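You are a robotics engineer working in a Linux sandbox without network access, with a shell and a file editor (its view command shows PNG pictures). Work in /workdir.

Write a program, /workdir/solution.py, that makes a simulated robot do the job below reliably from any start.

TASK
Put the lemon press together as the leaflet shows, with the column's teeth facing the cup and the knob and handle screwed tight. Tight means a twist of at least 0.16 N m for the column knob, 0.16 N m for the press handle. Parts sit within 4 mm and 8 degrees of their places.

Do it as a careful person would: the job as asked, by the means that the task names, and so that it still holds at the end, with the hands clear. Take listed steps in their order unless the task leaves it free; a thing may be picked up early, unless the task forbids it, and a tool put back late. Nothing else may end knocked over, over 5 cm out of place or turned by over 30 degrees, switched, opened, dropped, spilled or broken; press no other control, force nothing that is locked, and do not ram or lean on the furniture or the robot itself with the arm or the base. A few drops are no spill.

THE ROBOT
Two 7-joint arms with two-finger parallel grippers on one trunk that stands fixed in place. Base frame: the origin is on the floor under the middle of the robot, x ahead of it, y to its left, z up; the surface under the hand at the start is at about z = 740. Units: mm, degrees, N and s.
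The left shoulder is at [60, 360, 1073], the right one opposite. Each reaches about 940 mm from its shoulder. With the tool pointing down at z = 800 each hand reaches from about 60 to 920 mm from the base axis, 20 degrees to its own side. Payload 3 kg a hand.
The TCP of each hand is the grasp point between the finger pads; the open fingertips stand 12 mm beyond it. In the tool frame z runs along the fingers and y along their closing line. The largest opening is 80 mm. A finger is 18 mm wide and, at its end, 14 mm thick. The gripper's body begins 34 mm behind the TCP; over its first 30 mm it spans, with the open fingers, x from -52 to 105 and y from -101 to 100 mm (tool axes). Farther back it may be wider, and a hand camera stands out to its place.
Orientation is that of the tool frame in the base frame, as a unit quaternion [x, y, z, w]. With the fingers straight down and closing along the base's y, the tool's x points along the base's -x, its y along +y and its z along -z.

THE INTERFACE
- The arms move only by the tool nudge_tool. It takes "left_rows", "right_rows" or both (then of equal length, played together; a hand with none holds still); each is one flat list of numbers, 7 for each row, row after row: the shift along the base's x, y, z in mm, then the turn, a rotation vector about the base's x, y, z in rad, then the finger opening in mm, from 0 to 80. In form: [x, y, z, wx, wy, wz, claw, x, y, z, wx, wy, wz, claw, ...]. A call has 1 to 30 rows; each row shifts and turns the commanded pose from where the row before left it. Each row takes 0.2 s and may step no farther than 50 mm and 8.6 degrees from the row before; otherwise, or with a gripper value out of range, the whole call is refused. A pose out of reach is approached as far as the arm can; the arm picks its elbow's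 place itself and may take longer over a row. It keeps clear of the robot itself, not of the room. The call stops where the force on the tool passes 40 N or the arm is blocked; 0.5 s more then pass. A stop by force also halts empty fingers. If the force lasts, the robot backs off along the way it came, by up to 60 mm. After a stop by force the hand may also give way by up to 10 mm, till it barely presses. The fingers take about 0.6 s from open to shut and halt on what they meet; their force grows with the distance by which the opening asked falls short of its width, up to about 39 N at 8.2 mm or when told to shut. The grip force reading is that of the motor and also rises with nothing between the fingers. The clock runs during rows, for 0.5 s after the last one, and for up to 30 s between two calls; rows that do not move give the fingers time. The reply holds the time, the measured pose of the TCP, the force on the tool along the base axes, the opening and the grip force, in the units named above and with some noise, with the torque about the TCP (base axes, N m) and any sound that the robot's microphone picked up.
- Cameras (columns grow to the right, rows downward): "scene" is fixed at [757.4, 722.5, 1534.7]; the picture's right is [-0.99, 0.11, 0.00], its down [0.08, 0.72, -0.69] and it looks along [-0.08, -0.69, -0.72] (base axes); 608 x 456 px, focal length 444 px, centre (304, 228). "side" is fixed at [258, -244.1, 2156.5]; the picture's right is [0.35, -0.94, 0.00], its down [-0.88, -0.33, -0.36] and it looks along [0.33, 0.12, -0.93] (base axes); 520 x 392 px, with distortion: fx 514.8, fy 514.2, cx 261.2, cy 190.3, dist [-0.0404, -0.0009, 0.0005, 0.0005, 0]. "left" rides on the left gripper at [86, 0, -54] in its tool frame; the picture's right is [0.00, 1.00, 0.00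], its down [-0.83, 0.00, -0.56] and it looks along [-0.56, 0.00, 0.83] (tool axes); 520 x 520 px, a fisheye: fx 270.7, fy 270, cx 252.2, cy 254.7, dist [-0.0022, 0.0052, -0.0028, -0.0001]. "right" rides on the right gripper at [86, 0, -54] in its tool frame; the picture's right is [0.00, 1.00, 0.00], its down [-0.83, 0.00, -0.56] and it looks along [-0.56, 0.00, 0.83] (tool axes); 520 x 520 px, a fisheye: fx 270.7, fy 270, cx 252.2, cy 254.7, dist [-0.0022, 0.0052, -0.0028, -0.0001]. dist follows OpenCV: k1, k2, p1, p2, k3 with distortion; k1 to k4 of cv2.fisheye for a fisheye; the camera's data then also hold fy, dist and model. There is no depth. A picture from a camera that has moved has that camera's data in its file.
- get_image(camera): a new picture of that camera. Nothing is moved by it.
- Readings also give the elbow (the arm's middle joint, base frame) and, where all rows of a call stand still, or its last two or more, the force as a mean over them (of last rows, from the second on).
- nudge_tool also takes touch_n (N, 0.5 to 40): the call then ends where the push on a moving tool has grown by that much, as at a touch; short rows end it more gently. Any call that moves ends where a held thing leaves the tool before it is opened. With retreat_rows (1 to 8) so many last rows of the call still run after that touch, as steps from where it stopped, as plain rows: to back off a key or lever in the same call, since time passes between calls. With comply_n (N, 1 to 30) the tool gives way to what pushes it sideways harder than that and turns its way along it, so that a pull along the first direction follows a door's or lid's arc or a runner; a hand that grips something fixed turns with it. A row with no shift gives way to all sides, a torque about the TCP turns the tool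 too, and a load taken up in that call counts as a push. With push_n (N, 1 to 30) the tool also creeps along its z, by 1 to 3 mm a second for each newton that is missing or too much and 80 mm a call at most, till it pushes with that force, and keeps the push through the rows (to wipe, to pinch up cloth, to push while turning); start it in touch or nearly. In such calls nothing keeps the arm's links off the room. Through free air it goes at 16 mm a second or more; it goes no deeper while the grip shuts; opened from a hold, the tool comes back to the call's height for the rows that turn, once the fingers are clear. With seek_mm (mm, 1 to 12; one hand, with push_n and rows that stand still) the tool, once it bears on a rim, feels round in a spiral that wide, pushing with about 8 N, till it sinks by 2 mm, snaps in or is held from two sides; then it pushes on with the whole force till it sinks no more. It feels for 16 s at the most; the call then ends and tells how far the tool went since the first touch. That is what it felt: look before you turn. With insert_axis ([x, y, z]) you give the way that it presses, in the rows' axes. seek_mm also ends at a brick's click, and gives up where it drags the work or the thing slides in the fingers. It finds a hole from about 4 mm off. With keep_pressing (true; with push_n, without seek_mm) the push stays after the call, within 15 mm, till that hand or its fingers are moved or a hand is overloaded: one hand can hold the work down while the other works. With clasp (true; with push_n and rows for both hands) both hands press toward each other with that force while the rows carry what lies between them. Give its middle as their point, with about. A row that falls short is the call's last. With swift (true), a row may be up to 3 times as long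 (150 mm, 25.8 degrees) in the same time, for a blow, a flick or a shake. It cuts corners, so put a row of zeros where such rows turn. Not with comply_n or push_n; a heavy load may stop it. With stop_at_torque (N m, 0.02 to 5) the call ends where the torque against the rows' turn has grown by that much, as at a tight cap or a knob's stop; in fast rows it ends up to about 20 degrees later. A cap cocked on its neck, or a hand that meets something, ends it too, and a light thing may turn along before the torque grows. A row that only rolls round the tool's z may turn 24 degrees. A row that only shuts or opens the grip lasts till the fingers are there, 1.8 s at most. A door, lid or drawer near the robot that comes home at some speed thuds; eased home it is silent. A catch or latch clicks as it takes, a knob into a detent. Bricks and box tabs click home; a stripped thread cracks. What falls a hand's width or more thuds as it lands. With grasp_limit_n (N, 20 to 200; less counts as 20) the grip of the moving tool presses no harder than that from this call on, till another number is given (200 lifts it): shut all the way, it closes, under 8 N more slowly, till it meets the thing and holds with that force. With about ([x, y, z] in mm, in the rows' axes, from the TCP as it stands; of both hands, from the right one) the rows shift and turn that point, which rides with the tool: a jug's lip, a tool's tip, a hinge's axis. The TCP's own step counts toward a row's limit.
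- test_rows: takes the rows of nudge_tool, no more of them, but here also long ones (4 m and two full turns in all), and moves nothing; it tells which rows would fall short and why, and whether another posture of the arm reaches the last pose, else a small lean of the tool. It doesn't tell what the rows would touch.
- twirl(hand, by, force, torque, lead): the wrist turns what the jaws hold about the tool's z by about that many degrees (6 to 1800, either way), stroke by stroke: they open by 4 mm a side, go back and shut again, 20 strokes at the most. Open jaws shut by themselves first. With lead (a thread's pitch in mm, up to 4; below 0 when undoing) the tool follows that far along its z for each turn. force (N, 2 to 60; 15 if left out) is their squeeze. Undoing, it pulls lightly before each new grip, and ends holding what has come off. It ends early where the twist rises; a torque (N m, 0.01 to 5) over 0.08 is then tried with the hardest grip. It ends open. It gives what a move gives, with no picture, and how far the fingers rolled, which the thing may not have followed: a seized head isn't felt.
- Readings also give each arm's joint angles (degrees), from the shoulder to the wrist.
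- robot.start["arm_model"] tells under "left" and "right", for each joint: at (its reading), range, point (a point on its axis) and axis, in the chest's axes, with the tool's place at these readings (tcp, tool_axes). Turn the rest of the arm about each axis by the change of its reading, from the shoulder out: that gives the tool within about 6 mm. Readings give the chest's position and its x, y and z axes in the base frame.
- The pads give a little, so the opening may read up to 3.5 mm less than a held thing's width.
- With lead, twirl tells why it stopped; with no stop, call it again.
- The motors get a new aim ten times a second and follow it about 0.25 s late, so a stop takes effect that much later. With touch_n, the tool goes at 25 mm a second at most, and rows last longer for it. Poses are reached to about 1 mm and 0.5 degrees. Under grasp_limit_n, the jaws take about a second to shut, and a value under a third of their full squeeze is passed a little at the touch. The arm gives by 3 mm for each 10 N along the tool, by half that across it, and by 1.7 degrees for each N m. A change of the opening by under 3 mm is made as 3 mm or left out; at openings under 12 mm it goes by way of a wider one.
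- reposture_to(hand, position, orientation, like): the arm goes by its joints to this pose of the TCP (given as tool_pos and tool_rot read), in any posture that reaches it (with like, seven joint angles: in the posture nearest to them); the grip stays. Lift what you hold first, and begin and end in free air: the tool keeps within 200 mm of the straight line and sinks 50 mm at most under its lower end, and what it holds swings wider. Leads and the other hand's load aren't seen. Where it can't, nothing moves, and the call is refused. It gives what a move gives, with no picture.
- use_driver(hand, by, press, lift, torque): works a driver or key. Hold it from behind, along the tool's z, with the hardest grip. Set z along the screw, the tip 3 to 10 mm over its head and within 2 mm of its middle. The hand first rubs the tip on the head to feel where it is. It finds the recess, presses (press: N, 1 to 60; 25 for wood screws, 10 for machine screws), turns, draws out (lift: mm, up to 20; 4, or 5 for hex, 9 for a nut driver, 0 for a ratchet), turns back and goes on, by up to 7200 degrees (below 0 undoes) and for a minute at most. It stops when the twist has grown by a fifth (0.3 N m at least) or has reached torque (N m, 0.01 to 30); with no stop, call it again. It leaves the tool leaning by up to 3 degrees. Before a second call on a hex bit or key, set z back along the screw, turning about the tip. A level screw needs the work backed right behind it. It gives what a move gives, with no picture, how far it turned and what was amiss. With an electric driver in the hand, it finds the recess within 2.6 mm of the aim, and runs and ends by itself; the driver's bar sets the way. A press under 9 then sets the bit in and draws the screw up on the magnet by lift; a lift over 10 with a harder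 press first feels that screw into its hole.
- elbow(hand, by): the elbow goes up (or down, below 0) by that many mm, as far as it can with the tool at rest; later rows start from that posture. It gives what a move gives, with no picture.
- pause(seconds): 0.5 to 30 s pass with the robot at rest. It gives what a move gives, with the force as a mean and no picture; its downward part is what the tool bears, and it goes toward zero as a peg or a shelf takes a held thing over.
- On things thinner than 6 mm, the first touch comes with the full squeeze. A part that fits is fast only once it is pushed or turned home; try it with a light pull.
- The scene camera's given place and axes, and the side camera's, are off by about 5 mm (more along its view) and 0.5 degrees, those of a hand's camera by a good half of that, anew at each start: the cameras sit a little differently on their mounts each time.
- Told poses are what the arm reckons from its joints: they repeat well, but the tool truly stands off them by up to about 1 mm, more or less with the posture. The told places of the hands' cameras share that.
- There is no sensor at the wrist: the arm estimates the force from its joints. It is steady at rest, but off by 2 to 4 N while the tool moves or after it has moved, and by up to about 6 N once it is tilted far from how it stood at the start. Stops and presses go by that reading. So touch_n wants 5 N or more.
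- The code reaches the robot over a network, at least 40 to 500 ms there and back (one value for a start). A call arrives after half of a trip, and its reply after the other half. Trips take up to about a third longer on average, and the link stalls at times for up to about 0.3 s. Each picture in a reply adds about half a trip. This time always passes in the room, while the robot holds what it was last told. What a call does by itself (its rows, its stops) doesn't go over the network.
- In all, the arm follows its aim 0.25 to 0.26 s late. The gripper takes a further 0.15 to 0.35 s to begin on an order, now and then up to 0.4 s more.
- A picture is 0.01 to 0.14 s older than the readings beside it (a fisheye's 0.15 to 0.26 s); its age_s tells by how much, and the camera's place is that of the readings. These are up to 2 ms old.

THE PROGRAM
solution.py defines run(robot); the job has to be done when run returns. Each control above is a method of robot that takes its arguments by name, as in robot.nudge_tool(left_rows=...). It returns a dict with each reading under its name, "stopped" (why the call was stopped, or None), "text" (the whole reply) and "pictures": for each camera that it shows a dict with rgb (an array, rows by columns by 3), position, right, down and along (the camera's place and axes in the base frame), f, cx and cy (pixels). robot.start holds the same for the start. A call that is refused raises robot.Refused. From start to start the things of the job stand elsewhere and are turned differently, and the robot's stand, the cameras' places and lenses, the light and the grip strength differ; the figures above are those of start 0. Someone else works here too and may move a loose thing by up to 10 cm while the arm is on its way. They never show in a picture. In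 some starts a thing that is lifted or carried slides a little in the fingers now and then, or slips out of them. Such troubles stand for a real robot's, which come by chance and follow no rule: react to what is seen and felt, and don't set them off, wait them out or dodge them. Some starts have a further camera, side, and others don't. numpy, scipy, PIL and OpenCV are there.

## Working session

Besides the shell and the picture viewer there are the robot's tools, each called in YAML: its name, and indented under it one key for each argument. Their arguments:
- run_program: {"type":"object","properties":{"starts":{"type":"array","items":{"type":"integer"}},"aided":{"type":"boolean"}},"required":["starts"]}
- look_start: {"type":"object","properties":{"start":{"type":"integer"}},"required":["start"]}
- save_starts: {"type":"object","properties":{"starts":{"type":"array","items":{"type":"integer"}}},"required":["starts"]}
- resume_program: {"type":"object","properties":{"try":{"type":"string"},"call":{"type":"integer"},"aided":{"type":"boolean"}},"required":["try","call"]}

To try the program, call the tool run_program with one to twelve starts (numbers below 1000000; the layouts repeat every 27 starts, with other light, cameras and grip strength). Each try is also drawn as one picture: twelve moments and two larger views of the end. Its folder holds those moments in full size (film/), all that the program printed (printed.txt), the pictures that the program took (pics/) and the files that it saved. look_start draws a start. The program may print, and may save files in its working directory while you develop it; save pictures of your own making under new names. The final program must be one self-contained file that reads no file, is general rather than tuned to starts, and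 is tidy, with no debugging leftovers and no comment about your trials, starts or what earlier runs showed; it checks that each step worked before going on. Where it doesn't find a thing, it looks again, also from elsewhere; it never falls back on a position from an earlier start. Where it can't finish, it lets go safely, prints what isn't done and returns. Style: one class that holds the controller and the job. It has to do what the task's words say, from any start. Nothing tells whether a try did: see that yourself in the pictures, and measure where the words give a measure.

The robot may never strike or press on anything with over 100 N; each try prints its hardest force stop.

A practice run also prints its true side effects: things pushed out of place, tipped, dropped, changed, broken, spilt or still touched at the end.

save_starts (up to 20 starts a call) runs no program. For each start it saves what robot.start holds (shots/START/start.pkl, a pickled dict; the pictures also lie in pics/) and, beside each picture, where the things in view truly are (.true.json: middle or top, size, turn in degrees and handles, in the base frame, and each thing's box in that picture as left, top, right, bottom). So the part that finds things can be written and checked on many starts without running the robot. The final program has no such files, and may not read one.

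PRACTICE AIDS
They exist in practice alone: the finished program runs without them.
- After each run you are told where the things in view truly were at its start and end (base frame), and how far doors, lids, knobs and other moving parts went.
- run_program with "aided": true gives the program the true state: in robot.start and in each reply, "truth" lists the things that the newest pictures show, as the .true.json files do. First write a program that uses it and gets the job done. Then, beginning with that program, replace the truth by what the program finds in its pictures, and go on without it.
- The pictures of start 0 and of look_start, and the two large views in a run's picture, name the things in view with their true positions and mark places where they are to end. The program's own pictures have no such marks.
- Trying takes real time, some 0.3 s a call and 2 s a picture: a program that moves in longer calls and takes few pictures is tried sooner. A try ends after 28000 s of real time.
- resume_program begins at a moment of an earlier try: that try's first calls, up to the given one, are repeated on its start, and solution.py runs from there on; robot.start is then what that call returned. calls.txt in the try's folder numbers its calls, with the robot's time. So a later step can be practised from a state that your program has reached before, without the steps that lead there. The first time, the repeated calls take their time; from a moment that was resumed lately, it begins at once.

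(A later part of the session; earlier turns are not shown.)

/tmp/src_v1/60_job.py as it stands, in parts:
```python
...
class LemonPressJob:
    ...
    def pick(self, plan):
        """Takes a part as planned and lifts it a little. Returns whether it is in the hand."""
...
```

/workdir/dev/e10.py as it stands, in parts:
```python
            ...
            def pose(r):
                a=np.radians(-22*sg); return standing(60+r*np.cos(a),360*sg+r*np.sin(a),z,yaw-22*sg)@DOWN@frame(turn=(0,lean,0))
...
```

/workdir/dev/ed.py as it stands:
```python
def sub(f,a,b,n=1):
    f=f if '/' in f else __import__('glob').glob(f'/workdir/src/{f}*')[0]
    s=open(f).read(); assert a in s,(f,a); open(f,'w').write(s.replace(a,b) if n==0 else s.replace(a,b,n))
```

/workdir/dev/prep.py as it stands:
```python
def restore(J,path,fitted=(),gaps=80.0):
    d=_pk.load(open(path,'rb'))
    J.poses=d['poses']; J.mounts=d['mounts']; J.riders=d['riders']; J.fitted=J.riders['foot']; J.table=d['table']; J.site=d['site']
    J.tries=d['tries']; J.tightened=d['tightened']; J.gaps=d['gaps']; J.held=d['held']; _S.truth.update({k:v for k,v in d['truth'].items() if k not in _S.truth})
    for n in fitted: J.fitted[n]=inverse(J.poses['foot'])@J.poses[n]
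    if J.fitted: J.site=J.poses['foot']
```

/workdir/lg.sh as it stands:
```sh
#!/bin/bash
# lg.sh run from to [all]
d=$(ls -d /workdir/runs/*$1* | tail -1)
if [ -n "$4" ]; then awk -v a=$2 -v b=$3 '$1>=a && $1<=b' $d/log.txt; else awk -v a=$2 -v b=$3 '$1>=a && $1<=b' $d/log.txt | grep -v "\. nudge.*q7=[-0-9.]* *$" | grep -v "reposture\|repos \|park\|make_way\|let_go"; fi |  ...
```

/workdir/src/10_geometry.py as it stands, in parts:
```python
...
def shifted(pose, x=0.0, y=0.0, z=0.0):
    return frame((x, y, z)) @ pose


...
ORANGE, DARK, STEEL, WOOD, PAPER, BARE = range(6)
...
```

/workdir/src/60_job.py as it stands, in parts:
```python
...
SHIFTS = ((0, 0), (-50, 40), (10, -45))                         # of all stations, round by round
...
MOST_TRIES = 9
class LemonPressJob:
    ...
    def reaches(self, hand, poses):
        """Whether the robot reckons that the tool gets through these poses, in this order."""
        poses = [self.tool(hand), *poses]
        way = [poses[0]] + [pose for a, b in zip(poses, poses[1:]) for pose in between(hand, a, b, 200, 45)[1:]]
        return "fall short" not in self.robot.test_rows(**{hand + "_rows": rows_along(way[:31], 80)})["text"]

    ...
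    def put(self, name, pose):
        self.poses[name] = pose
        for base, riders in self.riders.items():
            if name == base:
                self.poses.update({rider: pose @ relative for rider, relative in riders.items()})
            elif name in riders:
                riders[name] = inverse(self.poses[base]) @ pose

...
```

```bash
cd /workdir; cat dev/ed.py; python3 - <<'E'
import sys; sys.path.insert(0,'dev')
from ed import sub
sub('60','''            level = max(plan.pick[2, 3] + 50, put[2, 3] + plan.rise)
            over = [shifted(pose, z=level - pose[2, 3]) for pose in (plan.pick, put)]
            if self.reaches(plan.hand, [over[0], plan.pick, *over, put]):
                return plan
''','''            level = max(plan.pick[2, 3] + 50, put[2, 3] + plan.rise)
            over = [shifted(pose, z=level - pose[2, 3]) for pose in (plan.pick, put)]
            way = [shifted(put, z=plan.rise)] if self.held else [over[0], plan.pick, *over]
            if self.reaches(plan.hand, [*way, put]):
                return plan
''')
sub('60','''            if dead_ends == len(SHIFTS) or plan and self.tries[plan.name] >= MOST_TRIES:''','''            if dead_ends == len(SHIFTS) or plan and self.tries[plan.name] >= MOST_TRIES + 2 * bool(self.held):''')
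E
cat src/10_geometry.py src/20_shapes.py; cat dev/x6.py; cat dev/prep.py; cat mx.sh
```

```text
def sub(f,a,b,n=1):
    f=f if '/' in f else __import__('glob').glob(f'/workdir/src/{f}*')[0]
    s=open(f).read(); assert a in s,(f,a); open(f,'w').write(s.replace(a,b) if n==0 else s.replace(a,b,n))
"""Assembles the lemon press with two arms, guided by the hand cameras and by touch."""
import contextlib
import itertools
import math
from collections import Counter
from types import SimpleNamespace as Record

import cv2
import numpy as np
from scipy.spatial import ConvexHull
from scipy.spatial.transform import Rotation

HANDS = ("left", "right")
TABLE = 740.0
DOWN = np.diag([-1.0, 1.0, -1.0, 1.0])


# ---------------------------------------------------------------- poses (4 x 4 matrices, mm)

def frame(position=(0, 0, 0), turn=(0, 0, 0)):
    """The pose with this position and this rotation vector (degrees)."""
    pose = np.eye(4)
    pose[:3, :3] = Rotation.from_rotvec(np.array(turn, float), degrees=True).as_matrix()
    pose[:3, 3] = position
    return pose


def standing(x, y, z, yaw=0.0):
    return frame((x, y, z), (0, 0, yaw))


def shifted(pose, x=0.0, y=0.0, z=0.0):
    return frame((x, y, z)) @ pose


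def inverse(pose):
    return np.linalg.inv(pose)


def apply(poses, points):
    return points @ np.swapaxes(poses[..., :3, :3], -1, -2) + poses[..., None, :3, 3]


def turn_of(matrix):
    return Rotation.from_matrix(matrix[:3, :3]).as_rotvec(degrees=True)


def yaw_of(pose):
    return math.degrees(math.atan2(pose[1, 0] - pose[0, 1], pose[0, 0] + pose[1, 1]))


def tilt_of(pose):
    return math.degrees(math.acos(np.clip(pose[2, 2], -1, 1)))


def lean_of(tools):
    """How many degrees the fingers are from pointing straight down."""
    return np.degrees(np.arccos(np.clip(-tools[..., 2, 2], -1, 1)))


def wrapped(angle, period=360.0):
    return (angle + period / 2) % period - period / 2


def length(vectors):
    return np.linalg.norm(vectors, axis=-1)


def dot(a, b):
    return np.sum(a * b, -1)


def ramp(values, low, high):
    return np.clip((values - low) / (high - low), 0, 1)


def unit(vectors):
    return vectors / (length(vectors)[..., None] + 1e-9)


# ---------------------------------------------------------------- shapes

ORANGE, DARK, STEEL, WOOD, PAPER, BARE = range(6)


def loft(tone, outlines):
    """The closed surface through a loop of outlines: its triangles, and its edges with both normals."""
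    a = np.array(outlines, float)
    b, d = np.roll(a, -1, 1), np.roll(a, -1, 0)
    c = np.roll(b, -1, 0)
    normal = unit(np.cross(c - a, d - b))
    faces = np.stack([a, b, c, a, c, d], 2).reshape(-1, 3, 3)
    edges = np.stack([a, b, np.roll(normal, 1, 0), normal, a, d, np.roll(normal, 1, 1), normal], 2).reshape(-1, 4, 3)
    faces = faces[length(np.cross(faces[:, 1] - faces[:, 0], faces[:, 2] - faces[:, 0])) > 1e-3]
    edges = edges[(length(edges[:, 1] - edges[:, 0]) > 1e-3) & (np.sum(edges[:, 2] * edges[:, 3], 1) < 0.9999)]
    return Record(faces=faces, edges=edges, face_tones=np.full(len(faces), tone), edge_tones=np.full(len(edges), tone))


def turned(tone, profile, at=(0, 0), sides=32):
    """A solid of revolution; the profile lists (radius, height), going up on the outside."""
    angle = np.arange(sides) * 2 * np.pi / sides
    circle = np.c_[np.cos(angle), np.sin(angle)]
    return loft(tone, [np.c_[at + r * circle, np.full(sides, z)] for r, z in profile])


def squared(tone, profile, at=(0, 0), longer=0.0, corners=None):
    """As turned, with outlines that are rectangles: (half width in x, height), longer in y."""
    angle = np.radians(np.arange(4)[:, None] * 90 + (np.linspace(0, 90, 6) if corners else 45))
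    signs = np.array([[1, 1], [-1, 1], [-1, -1], [1, -1]])[:, None]
    arcs = np.stack([np.cos(angle), np.sin(angle)], -1)
    outlines = []
    for half, z in profile:
        radii = np.minimum(np.broadcast_to(corners or 0.0, 4), half)[:, None, None]
        points = (signs * ([half, half + longer * (half > 0)] - radii) + radii * arcs).reshape(-1, 2)
        outlines.append(np.c_[at + points, np.full(len(points), z)])
    return loft(tone, outlines)


def prism(tone, outline, bottom, top):
    """An upright prism on a convex outline that runs anticlockwise."""
    outline = np.array(outline, float)
    middle = outline * 0 + outline.mean(0)
    levels = (middle, bottom), (outline, bottom), (outline, top), (middle, top)
    return loft(tone, [np.c_[points, np.full(len(points), z)] for points, z in levels])


def box(tone, x0, x1, y0, y1, z0, z1):
    return prism(tone, [(x0, y0), (x1, y0), (x1, y1), (x0, y1)], z0, z1)


def placed(shape, pose):
    faces, edges = apply(pose, shape.faces), shape.edges @ pose[:3, :3].T
    edges[:, :2] += pose[:3, 3]
    return Record(**{**vars(shape), "faces": faces if np.linalg.det(pose) > 0 else faces[:, ::-1], "edges": edges})


def joined(*shapes):
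    return Record(**{key: np.concatenate([vars(shape)[key] for shape in shapes]) for key in vars(shapes[0])})


def wire(*paths):
    """A shape that is nothing but lines through these points."""
    ends = np.concatenate([np.stack([path[:-1], path[1:]], 1) for path in paths])
    edges = np.concatenate([ends, np.broadcast_to([[1, 0, 0], [-1, 0, 0]], ends.shape)], 1)
    return Record(faces=np.zeros((0, 3, 3)), edges=edges, face_tones=np.zeros(0, int), edge_tones=np.full(len(edges), PAPER))


def cloud(shape, pitch):
    """Points all over a shape, about a pitch apart, and their tones."""
    a, b, c = shape.faces.transpose(1, 0, 2)
    areas = length(np.cross(b - a, c - a))
    random = np.random.default_rng(0)
    index = random.choice(len(areas), int(3 * areas.sum() / pitch ** 2), p=areas / areas.sum())
    points = np.einsum("ni,nij->nj", random.dirichlet([1, 1, 1], len(index)), shape.faces[index])
    _, kept = np.unique(np.floor(points / pitch), axis=0, return_index=True)
    return points[kept], shape.face_tones[index][kept]


def both_fingers(finger, gap):
    one = placed(finger, frame((0, gap / 2, 0)))
    return joined(one, placed(one, np.diag([1.0, -1.0, 1.0, 1.0])))


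def sleeve(half, bottom, top):
    return squared(ORANGE, [(half, bottom), (half, top - 1), (half - 1, top), (10.6, top), (9.4, top - 1), (9.4, bottom)],
                   corners=1.2)


def rod(tone, radius, bottom, top, at=(0, 0), sides=24):
    return turned(tone, [(0, bottom), (radius, bottom), (radius, top), (0, top)], at, sides)


TAB = box(DARK, 40, 63.7, -6.8, 6.8, 38.4, 48)                  # the funnel's
DOME = turned(STEEL, [(0, 2), (19.4, 2), (19.9, 12), (17.3, 21), (10, 29), (0, 36)])    # the strainer's

# Each part of the press stands on z = 0, turned as it is in the finished press: the cup to -y, the handle to +x.
SHAPES = dict(
    foot=joined(
        squared(ORANGE, [(0, 0), (59.5, 0), (59.5, 10), (57.5, 12), (0, 12)], (0, -45), 25, (18.8, 18.8, 42.6, 42.6)),
        sleeve(19.8, 12, 72),
        turned(ORANGE, [(32.8, 12), (32.8, 15.5), (28.4, 15.5), (28.4, 12)], (0, -70))),
    cup=turned(STEEL, [(0, 0), (26.8, 0), (27.6, 52), (27.4, 52), (26.4, 2), (0, 2)]),
    column=joined(box(STEEL, -8.8, 8.8, -8.8, 8.8, 0, 190), box(DARK, -13.8, 13.8, -13.8, 13.8, 76.5, 83),
                  rod(STEEL, 3.7, 189, 202, sides=16)),
    arm=joined(sleeve(17.8, 0, 26), box(ORANGE, -11.8, 11.8, -28, -16, 0, 11.2),
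               turned(ORANGE, [(46, 0), (46, 11.7), (35.9, 11.7), (35.9, 0)], (0, -70))),
    funnel=joined(
        turned(STEEL, [(0, 0), (13.8, 0), (13.8, 3.3), (35, 23), (35, 35.2), (41, 35.2), (41, 48.8), (40.4, 48.8),
                       (40.4, 38), (33.4, 38), (33.4, 23), (10, 4), (0, 4)]), TAB),
    strainer=turned(STEEL, [(0, 0), (37.2, 0), (37.2, 2), (19.4, 2), (19.9, 12), (17.3, 21), (10, 29), (0, 36)]),
    spring=turned(DARK, [(17.6, 1.5), (17.6, 33.7), (14.8, 33.7), (14.8, 1.5)]),
    head=joined(
        sleeve(18.6, 0, 33.8),
        squared(ORANGE, [(0, 23.8), (8.8, 23.8), (8.8, 34.3), (7.3, 35.8), (0, 35.8)], (0, -49.7), 23, 2),
        turned(STEEL, [(0, 0), (34.3, 0), (32.7, 9), (27.5, 18), (18.4, 25), (0, 28)], (0, -70)),
        placed(rod(ORANGE, 15, 17, 52.1), frame((0, 0, 16.8), (0, 90, 0))),
        rod(STEEL, 10, 28, 35, (41, 0), 16), rod(STEEL, 3.6, 34, 47, (41, 0), 16)),
    knob=turned(DARK, [(0, 0), (14.9, 0), (14.9, 15.8), (10.5, 20), (0, 20)]),
    handle=joined(
        turned(STEEL, [(0, 0), (9.5, 0), (9.5, 13.9), (4.9, 20.6), (4.9, 65), (0, 65)], sides=24),
        turned(DARK, [(0, 62.6), (9.1, 62.6), (12.8, 66.8), (12.8, 111.2), (9.6, 115), (0, 115)])),
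    block=box(WOOD, -75, 75, -40, 40, 0, 36),
    leaflet=placed(prism(PAPER, [(-94.4, 0), (96, 0), (80.7, 264.6)], -215, 215), frame(turn=[120 / math.sqrt(3)] * 3)))
PLAIN = dict(cup=rod(STEEL, 27.6, 0, 52), spring=rod(DARK, 17.6, 0, 34), foot=SHAPES["foot"])    # to seek by colour
CLOUDS = {name: cloud(shape, 3)[0] for name, shape in SHAPES.items()}
IN_BLOCK = dict(column=standing(-35, 0, 6, 90), handle=standing(40, 0, 36))

# The hand, in the tool frame.
FINGER = joined(box(DARK, -9, 9, 0, 14.5, -10, 12), box(PAPER, -10.5, 10.5, 8, 21, -20, -8),
                box(PAPER, -10.5, 10.5, 14, 27, -36, -18))
PALM = box(PAPER, -21, 21, -102, 102, -60, -34)
HAND = joined(PALM, box(PAPER, -32, 32, -104, 104, -115, -60), box(PAPER, -53, -20, -16, 16, -90, -34),
              box(DARK, 70, 106, -15, 15, -82, -40), box(DARK, 25, 80, -15, 15, -100, -55),
              box(PAPER, -45, 45, -88, 88, -200, -110))
FINGER_LINES = wire(
    [(8.68, 1.5, 8.95), (8.68, 14.4, 8.95), (8.68, 14.4, -5.5)], [(8.68, 9.39, 8.95), (8.68, 9.39, -6)],
    [(7, 7.99, -6.58), (-8.09, 7.99, -6.58), (-8.09, 1, -6.58)], [(9.75, 8.84, -9), (9.75, 17.15, -22)],
    [(9.75, 15.78, -8), (9.75, 25.52, -23), (9.75, 25.5, -33)], [(-9.75, 9.04, -8), (-9.75, 13.78, -17)])
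CAMERA_MOUNT = np.array([[0, -0.827, -0.5622, 86.5], [1, 0, 0, 0], [0, -0.5622, 0.827, -54.6], [0, 0, 0, 1]])

def restore(J,path,fitted=(),gaps=80.0):
    d=_pk.load(open(path,'rb'))
    J.poses=d['poses']; J.mounts=d['mounts']; J.riders=d['riders']; J.fitted=J.riders['foot']; J.table=d['table']; J.site=d['site']
    J.tries=d['tries']; J.tightened=d['tightened']; J.gaps=d['gaps']; J.held=d['held']; _S.truth.update({k:v for k,v in d['truth'].items() if k not in _S.truth})
    for n in fitted: J.fitted[n]=inverse(J.poses['foot'])@J.poses[n]
    if J.fitted: J.site=J.poses['foot']

def PREP(J):
    c=round(J.readings['clock'])
    run,n=min({367:('043_start73',199),386:('043_start83',193),404:('043_start76',232)}.items(),key=lambda kv:abs(kv[0]-c))[1]
    restore(J,f'/workdir/runs/{run}/v{n:04d}.pkl'); J.held=None; J.poses.pop('funnel',None); J.failures=[Record(name='',hand='')]
    np_=J.next_plan
    def nxt():
        if 'funnel' in J.fitted: raise RuntimeError('drill over')
        return np_()
    J.next_plan=nxt

def restore(J,path,fitted=(),gaps=80.0):
    d=_pk.load(open(path,'rb'))
    J.poses=d['poses']; J.mounts=d['mounts']; J.riders=d['riders']; J.fitted=J.riders['foot']; J.table=d['table']; J.site=d['site']
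    J.tries=d['tries']; J.tightened=d['tightened']; J.gaps=d['gaps']; J.held=d['held']; _S.truth.update({k:v for k,v in d['truth'].items() if k not in _S.truth})
    for n in fitted: J.fitted[n]=inverse(J.poses['foot'])@J.poses[n]
    if J.fitted: J.site=J.poses['foot']
#!/bin/bash
cd /workdir; cat src/*.py dev/hook.py $1 > solution.py; python3 -m py_compile solution.py
```

```bash
cd /workdir; cat src/30_vision.py src/40_search.py
```

```text
# ---------------------------------------------------------------- fitting a shape to pictures

def to_pixels(view, points):
    """Where points of the base frame appear in a fisheye view."""
    local = (points - view.eye[:3, 3]) @ view.eye[:3, :3]
    off_axis = np.hypot(local[..., 0], local[..., 1]) + 1e-9
    angle = np.arctan2(off_axis, local[..., 2])
    scale = angle * np.polyval([*view.dist[::-1], 1], angle ** 2) / off_axis
    return local[..., :2] * scale[..., None] * view.focal + view.centre


def in_picture(view, pixels, margin=4):
    inside = np.all((pixels > margin) & (pixels < np.array(view.rgb.shape[1::-1]) - 1 - margin), -1)
    return inside & (length(pixels - view.centre) < IMAGE_CIRCLE - margin)


def sample(image, pixels):
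    pixels = pixels.astype(np.float32)
    return cv2.remap(image, pixels[..., 0], pixels[..., 1], cv2.INTER_LINEAR, borderMode=cv2.BORDER_REPLICATE)


def hidden(eye, points, faces):
    """Which points lie behind any of the triangles."""
    rays = (points - eye).astype(np.float32)
    a, b, c = (faces - eye).astype(np.float32).transpose(1, 0, 2)
    volume = np.sum(a * np.cross(c, b), 1)
    a, b, c, volume = (array[volume > 0] for array in (a, b, c, volume))
    u, v, w = (rays @ np.cross(p, q).T for p, q in ((b, a), (c, b), (a, c)))
    return np.any((u >= 0) & (v >= 0) & (w >= 0) & (u + v + w > volume), 1)


def visible_edges(shape, view, blockers):
    """Evenly spread points on the outline and the creases of a placed shape, with their normals in the picture."""
    eye = view.eye[:3, 3]
    start, end, first, second = shape.edges.transpose(1, 0, 2)
    facing = [np.sum(normal * (eye - start), 1) > 0 for normal in (first, second)]
    outline = facing[0] != facing[1]
    chosen = np.flatnonzero(outline | (facing[0] & (np.sum(first * second, 1) < CREASE)))
    run = np.r_[0, np.cumsum(length(to_pixels(view, end[chosen]) - to_pixels(view, start[chosen])))]
    spacing = max(3.0, run[-1] / 500)
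    marks = np.arange(spacing / 2, run[-1], spacing)
    slot = np.searchsorted(run, marks) - 1
    index, share = chosen[slot], (marks - run[slot]) / np.diff(run)[slot]
    points = start[index] + share[:, None] * (end - start)[index]
    outward = unit(first + second)[index]
    pixels = to_pixels(view, points)
    seen = in_picture(view, pixels)
    seen[seen] = ~hidden(eye, (points + 0.4 * outward)[seen], np.concatenate([shape.faces, *blockers]))
    along = unit(to_pixels(view, points + 0.1 * unit(end - start)[index]) - pixels)
    normals = np.c_[-along[:, 1], along[:, 0]]
    normals *= np.where(np.sum(normals * (to_pixels(view, points + 0.1 * outward) - pixels), 1) < 0, -1, 1)[:, None]
    tones = np.where(outline[index], shape.edge_tones[index], -1)
    return Record(points=points[seen], pixels=pixels[seen], normals=normals[seen], tones=tones[seen],
                  index=index[seen], share=share[seen], whole=len(points))


def orangeness(colour):
    return (colour[..., 0] - colour[..., 1]) / (colour[..., 0] + 20)


def edge_strength(view, edges, reach):
    """How much the picture looks like the wanted edge, in half pixels across each edge point."""
    steps = np.arange(-2 * reach - 2, 2 * reach + 3) / 2
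    across = edges.pixels[:, None] + steps[:, None] * edges.normals[:, None]
    along = (edges.normals @ [[0, 1], [-1, 0]])[:, None]
    colour = sum(sample(view.rgb, across + side * along) for side in (-1.2, 0, 1.2)) / 3
    rise = (colour[:, 4:] - colour[:, :-4]) + (colour[:, 3:-1] - colour[:, 1:-3])
    strength = length(rise) / (colour.mean((1, 2))[:, None] + 25)
    dark, orange = edges.tones == DARK, edges.tones == ORANGE
    strength[dark] *= np.where(rise[dark].sum(-1) > 0, 1, 0.3)
    strength[orange] *= np.where(orangeness(colour[orange, :-4]) > ORANGENESS, 1, 0.3)
    return strength


def saturated(strength):
    return strength ** 2 / (strength ** 2 + CLEAR_EDGE ** 2)


def nearest_edge(strength):
    """For each row, the offset (pixels) of the best peak near the middle, and how clear it is."""
    before, peak, after = strength[:, :-2], strength[:, 1:-1], strength[:, 2:]
    offsets = (np.arange(peak.shape[1]) - peak.shape[1] // 2) / 2
    merit = ((peak >= before) & (peak > after)) * np.sqrt(peak) * np.exp(-(offsets / 2.5) ** 2)
    best = np.arange(len(peak)), merit.argmax(1)
    finer = (before - after)[best] / np.minimum((before - 2 * peak + after)[best], -1e-6) / 4
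    found = merit[best] > 0
    return (offsets[best[1]] + finer) * found, saturated(peak[best]) * found


def edge_slopes(view, edges, axes):
    """Pixels that each edge point moves across itself for a mm or a degree along or about the axes."""
    arms = edges.points - axes[:3, 3]
    motions = [np.broadcast_to(axis, arms.shape) for axis in axes[:3, :3].T]
    motions += [np.radians(np.cross(axis, arms)) for axis in axes[:3, :3].T]
    moved = to_pixels(view, edges.points + 0.05 * np.array(motions))
    return np.sum((moved - edges.pixels) * edges.normals, -1).T / 0.05


def search_step(slopes, strength, reach):
    """The step, in spreads of the prior, that lays most edge points on edges; tried on a lattice."""
    _, sizes, directions = np.linalg.svd(slopes / math.sqrt(len(slopes)), full_matrices=False)
    spans = np.minimum(2.5 * sizes, reach)
    pitch = 0.8
    while np.prod(2 * (spans // pitch) + 1) > 6000:
        pitch *= 1.1
    ticks = [np.arange(-(span // pitch), span // pitch + 1) * pitch / (size + 1e-9) for span, size in zip(spans, sizes)]
    steps = np.array(list(itertools.product(*ticks))) @ directions
    merit = np.sqrt(saturated(strength)).astype(np.float32)
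    merit = cv2.GaussianBlur(merit, (0, 1), pitch) - cv2.GaussianBlur(merit, (0, 1), 8 + 2 * pitch)
    merit[:, [0, -1]] = 0
    some = np.arange(0, len(slopes), 1 + len(slopes) // 500)
    slots = np.clip(np.rint(2 * (steps @ slopes[some].T + reach)), 0, 4 * reach).astype(np.int32)
    return steps[np.argmax(merit[some, slots].mean(1) - 0.004 * np.sum(steps ** 2, 1))]


def fit(sights, axes, spread, reach):
    """Finds the motion that lays a shape's edges on those of the pictures.

    Each sight is a view, the shape as it is expected, and the triangles that may hide it. The spread tells
    how far the shape may be off: mm along the axes and degrees about them. Edges are sought within reach pixels.
    """
    spread, state = np.array(spread, float), np.zeros(6)
    result = Record(motion=np.eye(4), match=0.0, seen=0.0)
    for span in [reach] * (reach > 4) + [max(4, reach // 2)] * (reach > 12) + [4] * 4:
        slopes, strength, whole = [], [], 0
        for view, shape, blockers in sights:
            edges = visible_edges(placed(shape, result.motion), view, blockers)
            whole += edges.whole
            if len(edges.points):
                slopes.append(edge_slopes(view, edges, axes) * spread)
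                strength.append(edge_strength(view, edges, span))
        if sum(map(len, slopes)) < 15:
            return Record(motion=np.eye(4), match=0.0, seen=0.0)
        slopes, strength = np.concatenate(slopes), np.concatenate(strength)
        if span > 4:
            state = state + search_step(slopes, strength, span)
        else:
            offsets, clearness = nearest_edge(strength)
            step = np.zeros(6)
            for scale in (1.5, 1.0, 0.7, 0.6):
                agree = clearness / (1 + ((offsets - slopes @ step) / scale) ** 2) ** 2
                weighted = slopes.T * agree / 1.2 ** 2
                step = np.linalg.solve(weighted @ slopes + np.eye(6), weighted @ offsets - state)
            state = state + step
            result.match = np.mean(np.sqrt(clearness) * np.exp(-(offsets - slopes @ step) ** 2 / 1.5))
            result.seen = len(slopes) / whole
        result.motion = axes @ frame(*(state * spread).reshape(2, 3)) @ inverse(axes)
    return result


def worth(result):
    """A fit's match, with a discount if little of the shape is in sight: a few points may match by chance."""
    return result.match * ramp(result.seen, 0.05, 0.45)


def light_on(view, points, blockers):
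    """The logarithm of the brightness at these points; NaN where the view does not show them."""
    pixels = to_pixels(view, points)
    seen = in_picture(view, pixels) & ~hidden(view.eye[:3, 3], points, np.concatenate(blockers))
    return np.where(seen, np.log(sample(view.rgb, pixels[None])[0].mean(-1) + 20), np.nan)


def teeth(view, column, blockers):
    """How clearly the column's side to -y shows teeth: over 1 if it does, NaN if the view cannot tell."""
    heights = np.arange(108, 168, 0.5)
    points = apply(column, np.c_[0 * heights, 0 * heights - 9.5, heights])
    ends = to_pixels(view, points[[0, -1]])
    if dot(unit(view.eye[:3, 3] - points[0]), -column[:3, 1]) < 0.35 or length(ends[1] - ends[0]) < 44:
        return np.nan
    light, window = light_on(view, points, blockers), np.hanning(len(points))
    ripple = (light - light @ window / window.sum()) * window
    return abs(np.mean(ripple * np.exp(2j * np.pi * heights / TOOTH_PITCH))) / 0.01


def mouth(view, cup, blockers):
    """The same for the cup's top: its mouth shows streaks of light, whereas its bottom is plain."""
    points = apply(cup, np.array([(x, y, 52.5) for x in range(-14, 15, 4) for y in range(-14, 15, 4)]))
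    if dot(unit(view.eye[:3, 3] - points[0]), cup[:3, 2]) < 0.15:
        return np.nan
    return light_on(view, points, blockers).std() / 0.05


def bore(view, knob, blockers):
    """The same for the knob's underside, which has a black hole in its middle."""
    points = apply(knob, np.array([(r * x, r * y, -0.5) for r in (1.5, 8) for x, y in ((1, 0), (0, 1), (-1, 0), (0, -1))]))
    if dot(unit(view.eye[:3, 3] - points[0]), -knob[:3, 2]) < 0.3:
        return np.nan
    light = light_on(view, points, blockers)
    return (light[4:].min() - light[:4].min()) / 0.2

# ---------------------------------------------------------------- searching the table by colour

CELL, LAYER, LAYERS = 4.0, 8.0, 26
GRID = np.stack(np.meshgrid(np.arange(500, 1120, CELL), np.arange(-660, 700, CELL), indexing="ij"), -1)
ANYWHERE = np.ones(GRID.shape[:2], bool)


def grid_at(height):
    return np.dstack([GRID, np.full(GRID.shape[:2], TABLE + height)])


def cells_of(points):
    cells = np.clip(np.rint((points[..., :2] - GRID[0, 0]) / CELL).astype(int), 0, np.array(GRID.shape[:2]) - 1)
    return cells[..., 0], cells[..., 1]


def tone_map(view):
    """How much each pixel looks like each tone, judged against the table's own colour; last, whether it counts."""
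    own = np.zeros(view.rgb.shape[:2], np.uint8)
    outline = to_pixels(view, apply(view.tool, cloud(joined(PALM, both_fingers(FINGER, view.gap)), 3)[0]))
    columns, rows = outline[in_picture(view, outline, 0)].astype(int).T
    own[rows, columns] = 1
    free = 1.0 - cv2.dilate(own, np.ones((13, 13)))
    logs = np.log(cv2.blur(view.rgb, (2, 2)) + 4)
    table = to_pixels(view, grid_at(0)[15:95, 50:-50])
    counts = in_picture(view, table) & (sample(free, table) > 0.5)
    red, green, blue = (logs - np.median(sample(logs, table)[counts], 0)).transpose(2, 0, 1)
    light = (red + green + blue) / 3
    orange, grey = ramp(red - green, 0.12, 0.3), ramp(blue - red, 0.15, 0.4)
    bare = (1 - orange) * (1 - grey) * ramp(light, -0.75, -0.45)
    tones = [orange, grey * ramp(light, 0.0, -0.35), grey * ramp(light, -0.7, -0.1), bare * ramp(light, 0.05, 0.3),
             grey * ramp(light, -0.1, 0.3), bare, np.ones_like(bare)]
    return (np.dstack(tones) * free[..., None]).astype(np.float32)


def tone_volume(views, ground=ANYWHERE, count=LAYERS):
    """For each tone, layer and cell, how well the views that see it against this ground agree on that tone."""
    maps = [tone_map(view) for view in views]
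    layers = []
    for height in np.arange(count) * LAYER:
        seen = []
        for view, tones in zip(views, maps):
            pixels, eye = to_pixels(view, grid_at(height)), view.eye[:2, 3]
            behind = eye + (GRID - eye) / (1 - height / (view.eye[2, 3] - TABLE))
            weight = ramp(length(GRID - eye), 750, 250) * in_picture(view, pixels) * ground[cells_of(behind)]
            seen.append((sample(tones, pixels) * weight[..., None]).astype(np.float32))
        total = sum(seen)
        agreed = total[..., :-1] / (total[..., -1:] + 0.1 + 0.5 * (ground is not ANYWHERE))
        agreed[..., BARE] = np.sqrt(agreed[..., BARE])
        layers.append(agreed)
    return np.ascontiguousarray(np.transpose(layers, (3, 0, 1, 2)))


def table_top(views):
    """The cells of the grid that lie on the table."""
    bare = tone_volume(views, count=1)[BARE, 0] > 0.85
    bare = cv2.erode(bare.astype(np.uint8), np.ones((3, 3)))
    outlines = cv2.findContours(bare, cv2.RETR_EXTERNAL, cv2.CHAIN_APPROX_SIMPLE)[0]
    corners = cv2.boxPoints(cv2.minAreaRect(max(outlines, key=cv2.contourArea)))
    return cv2.fillConvexPoly(bare * 0, np.rint(corners).astype(np.int32), 1) > 0


def top_view(shape):
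    """What a shape shows from above: for each tone some points, with bare table round about."""
    points, tones = cloud(shape, 2)
    order = np.argsort(-points[:, 2])
    cells, first = np.unique(np.rint(points[order, :2] / 3).astype(int), axis=0, return_index=True)
    points, tones = points[order[first]], tones[order[first]]
    corner = cells.min(0) - 6
    covered = np.zeros(np.ptp(cells, axis=0) + 13, np.uint8)
    covered[tuple((cells - corner).T)] = 1
    distance = cv2.distanceTransform(1 - covered, cv2.DIST_L2, 3)
    rim = (np.argwhere((distance > 1.5) & (distance < 3.5)) + corner) * 3.0
    groups = {tone: points[(tones == tone) & (points[:, 2] < (LAYERS - 1) * LAYER)] for tone in set(tones)}
    groups[BARE] = np.c_[rim, np.zeros(len(rim))]
    random = np.random.default_rng(0)
    return {tone: random.permutation(group)[:90] for tone, group in groups.items() if len(group) > 8}


def likely_places(volume, shape, yaws, free, count):
    """The poses on the free part of the table at which the colours suit the shape best."""
    groups = top_view(shape)
    margin = int(max(length(group[:, :2]).max() for group in groups.values()) / CELL) + 2
    padded = {tone: np.pad(volume[tone] * (free | (tone == BARE)), [(0, 0)] + [(margin, margin)] * 2) for tone in groups}
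    rows, columns = free.shape
    scores = np.ones((len(yaws), rows, columns), np.float32)
    for score, yaw in zip(scores, yaws):
        for tone, group in groups.items():
            cells = np.rint(apply(standing(0, 0, 0, yaw), group) / [CELL, CELL, LAYER]).astype(int) + [margin, margin, 0]
            score *= sum(padded[tone][k, i:i + rows, j:j + columns] for i, j, k in cells) / len(cells)
    places = []
    for _ in range(count):
        turn, i, j = np.unravel_index(scores.argmax(), scores.shape)
        places.append(standing(*GRID[i, j], TABLE, yaws[turn]))
        scores[abs(wrapped(yaws - yaws[turn])) < 45, max(i - 5, 0):i + 6, max(j - 5, 0):j + 6] = 0
    return places


def nearest(views, pose):
    """The four views that see a place on the table best."""
    return sorted(views, key=lambda view: length(view.eye[:3, 3] + 150 * view.eye[:3, 2] - pose[:3, 3]))[:4]
```

```bash
cd /workdir; cat > dev/x7.py <<'E'

def PREP(J):
    restore(J,'/workdir/runs/047_start85/v1160.pkl'); J.failures=[Record(name='',hand='')]
E
cat dev/prep.py >> dev/x7.py; ./mx.sh dev/x7.py; sed -n 1160,1163p runs/047_start85/calls.txt | cut -c1-150
```

```text
1160 2200.3 s get_image
1161 2201.8 s nudge_tool
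1162 2204.6 s test_rows
1163 2204.8 s test_rows
```

resume_program:
  try: "047_start85"
  call: 1161
  aided: true

```text
start 85: the program ran to its end; ended at 3991 s after 837 calls; force stops 0; side effects: none; picture: runs/048_start85/film.png
truly, at the start (base frame, mm): press foot middle [690.0, 76.0, 776.0], turned -27.0 degrees; juice cup middle [701.0, 474.0, 766.0], turned 77.0 degrees; toothed column middle [772.0, 346.0, 847.0], turned -12.0 degrees; ring arm middle [626.0, 312.0, 753.0], turned 92.0 degrees; juice funnel middle [678.0, -299.0, 764.0], turned 152.0 degrees; strainer cone middle [883.0, 117.0, 758.0], turned -36.0 degrees; return spring middle [866.0, 346.0, 758.0], turned 80.0 degrees; press head middle [745.0, -109.0, 763.0], turned 109.0 degrees; column knob middle [610.0, -147.0, 750.0], turned -120.0 degrees; press handle middle [756.0, 273.0, 833.0], turned -102.0 degrees; drying block middle [765.0, 312.0, 764.0], turned -102.0 degrees
truly, at the end (base frame, mm): press foot middle [656.0, 15.0, 776.0], turned -80.0 degrees; juice cup middle [632.0, 10.0, 778.0], turned 42.0 degrees; toothed column middle [700.0, 22.0, 853.0], turned -81.0 degrees; ring arm middle [652.0, 15.0, 848.0], turned -81.0 degrees; juice funnel middle [633.0, 0.0, 837.0], turned -81.0 degrees; strainer cone middle [629.0, 11.0, 868.0], turned 16.0 degrees; return spring middle [700.0, 22.0, 880.0], turned 57.0 degrees; press head middle [659.0, 7.0, 920.0], turned -82.0 degrees; column knob middle [700.0, 22.0, 952.0], turned -73.0 degrees; press handle middle [704.0, -19.0, 991.0], turned 17.0 degrees
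The press is put together.
calls 837 wall 1196s aside:handle | JOLT@70[18. 39.  0.] | aside:handle | aside:knob | aside:head | aside:strainer
```

```bash
cd /workdir; grep "!!\|next_plan\|JOLT" runs/048_start85/log.txt | cut -c1-200; W=220 ./lg.sh 048_start85 50 80 all | grep -v " fit m" | cut -c1-220
```

```text
   1 2201.8 next_plan  = <handle left cost 2.8 goal(705.0,175.0,740.0 y150.0 t0.0) hold(-3.5,-3.5,115.4 y-134.7 t5.2)> 
  50 2281.8 next_plan  = <handle left cost 0.4 goal(705.3,-20.0,941.8 y130.5 t1.8) hold(0.0,0.0,100.0 y-135.0 t0.0)> 
  70 2327.5     JOLT@70[18. 39.  0.]
 201 2563.5 next_plan  = <handle right cost 1.0 goal(705.0,-150.0,740.0 y120.0 t0.0) hold(-0.0,-0.0,100.0 y-75.0 t0.0)>  cpu11
 237 2773.4 next_plan  = <knob right cost 2.9 goal(730.0,-250.0,740.0 y30.0 t0.0) hold(0.0,0.0,16.0 y30.0 t0.0)>  cpu10
 276 3034.0 next_plan  = <head right cost 3.5 goal(730.0,-350.0,740.0 y-90.0 t0.0) hold(-0.0,-36.0,37.0 y90.0 t0.0)>  cpu7
 322 3099.0 next_plan  = <strainer left cost 11.0 goal(680.0,475.0,740.0 y-30.0 t0.0) hold(0.0,0.0,24.0 y30.0 t12.0)>  cpu4
 354 3148.7 next_plan  = <funnel right cost 8.8 goal(632.3,10.1,811.5 y-79.9 t2.3) hold(54.0,0.0,46.0 y180.0 t12.0)> 
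 399 3213.5 next_plan  = <strainer left cost 3.3 goal(631.3,10.3,849.7 y-64.4 t1.7) hold(-0.0,0.0,24.0 y30.0 t12.0)> 
 439 3274.3 next_plan  = <head right cost 0.8 goal(698.7,21.3,896.7 y-80.3 t0.1) hold(0.0,-36.0,37.0 y90.0 t0.0)> 
 486 3340.1 next_plan  = <knob right cost 0.7 goal(699.0,22.1,949.8 y54.8 t0.1) hold(-0.0,0.0,16.0 y105.0 t0.0)> 
 690 3713.4 next_plan  = <handle right cost 0.1 goal(705.3,-18.5,940.1 y129.9 t2.2) hold(-0.0,0.0,100.0 y15.0 t0.0)> 
 50 2281.8 feasible [<handle left cost 0.4 goal(705.3,-20.0,941.8 y130.5 t1.8) hold(0.0,0.0,100.0 y-135.0 t0.0)> = <handle left cost 0.4 goal(705.3,-20.0,941.8 y130.5 t1.8) hold(0.0,0.0,100.0 y-135.0 t0.0)> 
 50 2281.8 next_plan = <handle left cost 0.4 goal(705.3,-20.0,941.8 y130.5 t1.8) hold(0.0,0.0,100.0 y-135.0 t0.0)> 
 50 2281.8 > carry_out <handle left cost 0.4 goal(705.3,-20.0,941.8 y130.5 t1.8) hold(0.0,0.0,100.0 y-135.0 t0.0)>
 50 2281.8 > grasp <handle left cost 0.4 goal(705.3,-20.0,941.8 y130.5 t1.8) hold(0.0,0.0,100.0 y-135.0 t0.0)>
 51 2304.5 . nudge l (705.1,174.2,895.8 y15.2 t0.3) g47.0/0 F[0.4, 0.2, -0.3] T[-0.18, -0.03, 0.0] q7=2.1 
 52 2304.5 > watch v52
 52 2304.5 < watch = None 
 53 2304.5 locate handle [v53] [4 0.30 0.30 3] 20 = 0.82 (705.0,175.0,740.2 y150.2 t0.1) ERR(0.0,0.0,0.2 y108) truetilt 0 z740.0
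 54 2306.7 . nudge l (705.3,175.2,870.3 y15.2 t0.3) g47.0/0 F[0.4, 0.3, 1.1] T[0.02, -0.02, 0.09] q7=1.3 
 55 2308.9 . nudge l (705.7,176.0,839.8 y15.7 t0.3) g47.0/0 F[0.9, -0.7, 0.9] T[0.08, 0.09, 0.11] q7=1.0 {'touch_n': 8} 
 56 2310.0 . nudge l (705.2,174.3,840.0 y15.2 t0.4) g47.0/0 F[0.3, -0.4, 0.6] T[0.03, 0.07, -0.01] q7=1.0 
 57 2311.0 . nudge l (704.9,175.4,840.3 y15.2 t0.3) g47.0/0 F[0.9, -0.9, 0.2] T[0.09, 0.07, -0.03] q7=0.5 
 58 2312.8 . nudge l (704.9,175.5,840.3 y15.2 t0.3) g25.2/26 F[0.9, -1.0, 0.1] T[0.09, 0.05, -0.03] q7=0.5 
 58 2312.8 < grasp = None 
 58 2312.8 > lift <handle left cost 0.4 goal(705.3,-20.0,941.8 y130.5 t1.8) hold(0.0,0.0,100.0 y-135.0 t0.0)>
 59 2314.5 . nudge l (705.2,175.6,862.1 y15.2 t0.3) g25.2/26 F[0.1, 0.2, -2.2] T[-0.01, -0.02, -0.06] q7=1.0 
 60 2314.5 locate_held [v60] = None inhand [-0.8 -0.1 99.9] world(705.9,175.3,762.2 y150.2 t0.5) ERR(0.4,0.4,0.1 y108) truetilt 0 z762.0
 60 2314.5 < lift = None 
 60 2314.5 > lower <handle left cost 0.4 goal(705.3,-20.0,941.8 y130.5 t1.8) hold(0.0,0.0,100.0 y-135.0 t0.0)>
 61 2316.4 . nudge l (705.2,175.3,908.3 y15.2 t0.3) g25.2/26 F[-1.7, 0.6, -0.1] T[-0.06, -0.19, -0.08] q7=2.2 
 62 2320.4 . nudge l (698.7,-68.0,1055.8 y-4.6 t1.6) g25.2/26 F[-0.3, 1.6, 0.3] T[-0.01, -0.03, -0.11] q7=13.6 
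 64 2322.8 . nudge l (706.7,32.2,1078.5 y-4.7 t1.1) g25.2/26 F[0.8, 0.6, -0.4] T[-0.02, -0.04, -0.09] q7=2.6 
 66 2324.5 . nudge l (703.6,-17.6,1074.5 y-4.7 t1.1) g25.2/26 F[-1.0, -0.1, 0.7] T[0.0, -0.13, -0.1] q7=8.1 
 67 2325.6 . nudge l (703.0,-18.0,1064.0 y-4.2 t1.2) g25.2/26 F[0.2, -1.0, 0.5] T[0.11, -0.04, -0.05] q7=8.1 
 68 2325.6 locate_held [v63 v65 v68] = None inhand [-1.1 -0.1 99.9] world(705.4,-19.9,964.1 y130.9 t1.8) ERR(0.9,0.2,0.8 y108) truetilt 1 z963.0
 68 2325.6 locate head [v63 v65 v68] [1.50 0.80 0.70 1.20] = 0.67 (699.6,20.6,898.9 y-80.0 t1.6) ERR(-0.6,0.1,3.1 y-0) truetilt 3 z893.0
 69 2327.5 . nudge l (703.6,-20.4,1052.6 y-5.2 t0.9) g25.2/26 F[-0.3, -0.6, 1.1] T[0.06, -0.05, 0.01] q7=7.3 
 70 2327.5 JOLT@70[18. 39. 0.]
 70 2329.6 . nudge l (702.7,-20.9,1038.6 y-4.9 t1.0) g25.2/26 F[0.9, -0.7, 0.9] T[0.01, 0.03, -0.04] q7=7.3 {'touch_n': 7} STOP row 6 (left hand): TOUCH
 71 2331.3 . pause l (702.7,-20.8,1038.6 y-4.9 t1.0) g25.2/26 F[0.6, -0.6, 0.7] T[0.02, 0.01, -0.07] q7=7.3 {'seconds': 1} 
 71 2331.3 < lower = (705.6,-19.9,933.9 y130.0 t1.6) 
 71 2331.3 > screw_down <handle left cost 0.4 goal(705.3,-20.0,941.8 y130.5 t1.8) hold(0.0,0.0,100.0 y-135.0 t0.0)>
 72 2332.4 . nudge l (702.6,-20.9,1038.6 y-4.9 t1.1) g25.2/26 F[0.9, -0.9, 3.0] T[0.03, 0.03, -0.08] q7=7.3 
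 73 2334.2 . nudge l (702.2,-21.0,1038.5 y-35.2 t1.6) g25.2/26 F[-0.8, -0.5, 3.6] T[0.06, -0.08, -0.11] q7=-21.9 
 74 2336.1 . nudge l (702.3,-20.4,1038.5 y-65.3 t2.0) g25.2/26 F[-1.7, -0.4, 4.3] T[0.06, -0.13, -0.07] q7=-51.1 
 75 2338.0 . nudge l (703.1,-20.8,1038.3 y-95.4 t2.3) g25.2/26 F[-0.7, 0.3, 4.2] T[0.14, -0.02, -0.06] q7=-79.8 
 76 2340.0 . nudge l (703.2,-21.1,1038.2 y-125.0 t2.4) g25.2/26 F[-0.5, 0.2, 1.0] T[-0.05, -0.02, -0.01] q7=-108.7 
 77 2341.9 . nudge l (702.9,-21.1,1038.1 y-155.2 t2.4) g25.2/25 F[-0.7, 0.3, 0.5] T[0.2, 0.03, 0.04] q7=-137.3 
 78 2343.7 . nudge l (702.8,-21.6,1037.9 y175.1 t2.2) g25.2/26 F[-1.8, 1.2, 0.7] T[0.35, -0.04, -0.14] q7=-166.0 
 79 2344.8 . nudge l (703.2,-21.8,1037.8 y176.9 t2.2) g25.2/26 F[-1.2, 0.3, 2.9] T[0.32, -0.21, -0.12] q7=-164.3 
 79 2344.8 stroke true [704.0, -21.0, 996.0] y-156.0 t2
 80 2346.6 . nudge l (702.9,-21.9,1037.8 y176.9 t2.4) g25.2/5 F[-1.3, -0.8, -0.3] T[0.05, -0.22, -0.11] q7=-164.3 
```

```bash
cd /workdir; awk 'length>120{print FILENAME": "FNR": "length": "$0}' src/*.py; grep -h "Stopped\|Error" runs/0[34]*/printed.txt | sort | uniq -c | sort -rn | head -30; python3 -m pyflakes --version; python3 -m flake8 --version; python3 -m pylint --version; python3 --version
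```

```text
src/10_geometry.py: 145: 125:     return Record(faces=np.zeros((0, 3, 3)), edges=edges, face_tones=np.zeros(0, int), edge_tones=np.full(len(edges), PAPER))
src/20_shapes.py: 20: 122:     return squared(ORANGE, [(half, bottom), (half, top - 1), (half - 1, top), (10.6, top), (9.4, top - 1), (9.4, bottom)],
src/30_vision.py: 186: 123:     points = apply(knob, np.array([(r * x, r * y, -0.5) for r in (1.5, 8) for x, y in ((1, 0), (0, 1), (-1, 0), (0, -1))]))
src/40_search.py: 85: 121:     padded = {tone: np.pad(volume[tone] * (free | (tone == BARE)), [(0, 0)] + [(margin, margin)] * 2) for tone in groups}
src/40_search.py: 90: 121:             cells = np.rint(apply(standing(0, 0, 0, yaw), group) / [CELL, CELL, LAYER]).astype(int) + [margin, margin, 0]
src/50_plan.py: 146: 125: ON_THE_RING = np.concatenate([standing(0, -70, 0, angle) @ grasps((41, 0, 14), ACROSS, 24) for angle in range(-210, 31, 15)])
src/50_plan.py: 205: 124:     return [pose for rest in rests(name) for pose in (shifted(rest, z=6), *(grounded(name, tilt @ rest) for tilt in tilts))]
src/60_job.py: 313: 122:         places = [self.poses["block"] @ standing(0, 0, 0, yaw) @ IN_BLOCK[name] @ lean for yaw in ALONG for lean in leans]
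src/60_job.py: 452: 122:         """Ways to bring a part to one of the goals with one grasp, or with the one that it is held in; cheapest first."""
src/60_job.py: 504: 131:             ranks[length(spots[:, :2, 3] - spots[index, :2, 3]) + 40 * length(spots[:, 0, :2] - spots[index, 0, :2]) < 55] = np.inf
src/60_job.py: 525: 121:         near = sorted(self.movable_things(name), key=lambda other: length((self.poses[other] - self.poses[name])[:2, 3]))
src/60_job.py: 535: 122:         return next(filter(None, (self.feasible(self.aside_plans(other, name)) for other in self.hindrances(name))), None)
src/60_job.py: 554: 125:         sites = np.concatenate([[self.poses["foot"]], lattice(range(590, 800, 22), range(-154, 199, 22), range(0, 360, 20))])
src/60_job.py: 568: 123:                 costs.append((cost[:8] + reach_cost(hand, goals @ holds[:8], spec.entry + 20)).min((1, 2), initial=np.inf))
src/60_job.py: 796: 125:                 self.move(self.held.hand, shifted(self.tool(self.held.hand), z=-350), 4, touch_n=PARTS[self.held.name].touch)
      5 Stopped: there is no way to fit the funnel. Not fitted: funnel, strainer, spring, head, knob, handle.
      4 Stopped: there is no way to fit the knob. Not fitted: knob, handle.
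      3 Stopped: there is no way to fit the handle. Not fitted: handle.
      2 TypeError: 'NoneType' object is not subscriptable
      2 Stopped: there is no way to fit the cup. Not fitted: cup, column, arm, funnel, strainer, spring, head, knob, handle.
      2 Stopped: there is no way to fit the column. Not fitted: column, arm, funnel, strainer, spring, head, knob, handle.
      2 Stopped: the cameras did not find the cup. Not fitted: cup, column, arm, funnel, strainer, spring, head, knob, handle.
      2 Stopped: drill over. Not fitted: cup, column, arm, funnel, strainer, spring, head, knob, handle.
      1 funnel h60 -> t0 z0 off23 @39; strainer h63 -> t0 z0 off9 @60; head h59 -> t0 z0 off58 @79; arm h59 -> t0 z0 off60 @99; funnel h167 -> t0 z0 off10 @118; strainer h103 -> t0 z0 off1 @138; head h76 -> t0 z0 off35 @156; arm h111 -> t0 z0 off43 @175; funnel h82 -> t0 z0 off11 @193; strainer h151 -> t0 z0 off16 @210; head h70 -> t0 z0 off55 @230; arm h154 -> t0 z0 off47 @247; Stopped: drill over. Not fitted: cup, column, arm, funnel, strainer, spring, head, knob, handle.
      1 arm h165 -> t0 z0 off59 @180; strainer h98 -> t0 z0 off5 @200; head h89 -> t0 z0 off48 @217; arm h155 -> t0 z0 off44 @236; Stopped: drill over. Not fitted: cup, column, arm, funnel, strainer, spring, head, knob, handle.
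      1 Stopped: there is no way to fit the strainer. Not fitted: strainer, head, knob, handle.
      1 Stopped: there is no way to fit the spring. Not fitted: spring, head, knob, handle.
      1 Stopped: there is no way to fit the head. Not fitted: head, knob, handle.
      1 Stopped: there is no way to fit the funnel. Not fitted: funnel, strainer, handle.
      1 Stopped: there is no way to fit the arm. Not fitted: arm, funnel, strainer, spring, head, knob, handle.
      1 Stopped: the cameras did not find the handle. Not fitted: handle.
      1 Stopped: the cameras did not find the handle. Not fitted: cup, column, arm, funnel, strainer, spring, head, knob, handle.
      1 Stopped: the cameras did not find the foot and the cup and the column and the arm. Not fitted: arm, funnel, strainer, spring, head, knob, handle.
      1 Stopped: the cameras did not find the column. Not fitted: column, arm, funnel, strainer, spring, head, knob, handle.
      1 Stopped: drill over. Not fitted: strainer, spring, head, knob, handle.
Python 3.13.15
python3.13: No module named pyflakes
python3.13: No module named flake8
python3.13: No module named pylint
```

```bash
cd /workdir; cp -r src dev/src_0605; python3 - <<'E'
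import sys; sys.path.insert(0,'dev')
from ed import sub
sub('10','''    return Record(faces=np.zeros((0, 3, 3)), edges=edges, face_tones=np.zeros(0, int), edge_tones=np.full(len(edges), PAPER))''',
'''    return Record(faces=np.zeros((0, 3, 3)), face_tones=np.zeros(0, int),
                  edges=edges, edge_tones=np.full(len(edges), PAPER))''') if False else None
E
grep -n "def wire" src/*.py; sed -n 140,146p src/10_geometry.py; head -5 src/20_shapes.py; tail -3 src/20_shapes.py
```

```text
src/10_geometry.py:141:def wire(*paths):

def wire(*paths):
    """A shape that is nothing but lines through these points."""
    ends = np.concatenate([np.stack([path[:-1], path[1:]], 1) for path in paths])
    edges = np.concatenate([ends, np.broadcast_to([[1, 0, 0], [-1, 0, 0]], ends.shape)], 1)
    return Record(faces=np.zeros((0, 3, 3)), edges=edges, face_tones=np.zeros(0, int), edge_tones=np.full(len(edges), PAPER))


def cloud(shape, pitch):
    """Points all over a shape, about a pitch apart, and their tones."""
    a, b, c = shape.faces.transpose(1, 0, 2)
    [(7, 7.99, -6.58), (-8.09, 7.99, -6.58), (-8.09, 1, -6.58)], [(9.75, 8.84, -9), (9.75, 17.15, -22)],
    [(9.75, 15.78, -8), (9.75, 25.52, -23), (9.75, 25.5, -33)], [(-9.75, 9.04, -8), (-9.75, 13.78, -17)])
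CAMERA_MOUNT = np.array([[0, -0.827, -0.5622, 86.5], [1, 0, 0, 0], [0, -0.5622, 0.827, -54.6], [0, 0, 0, 1]])
```

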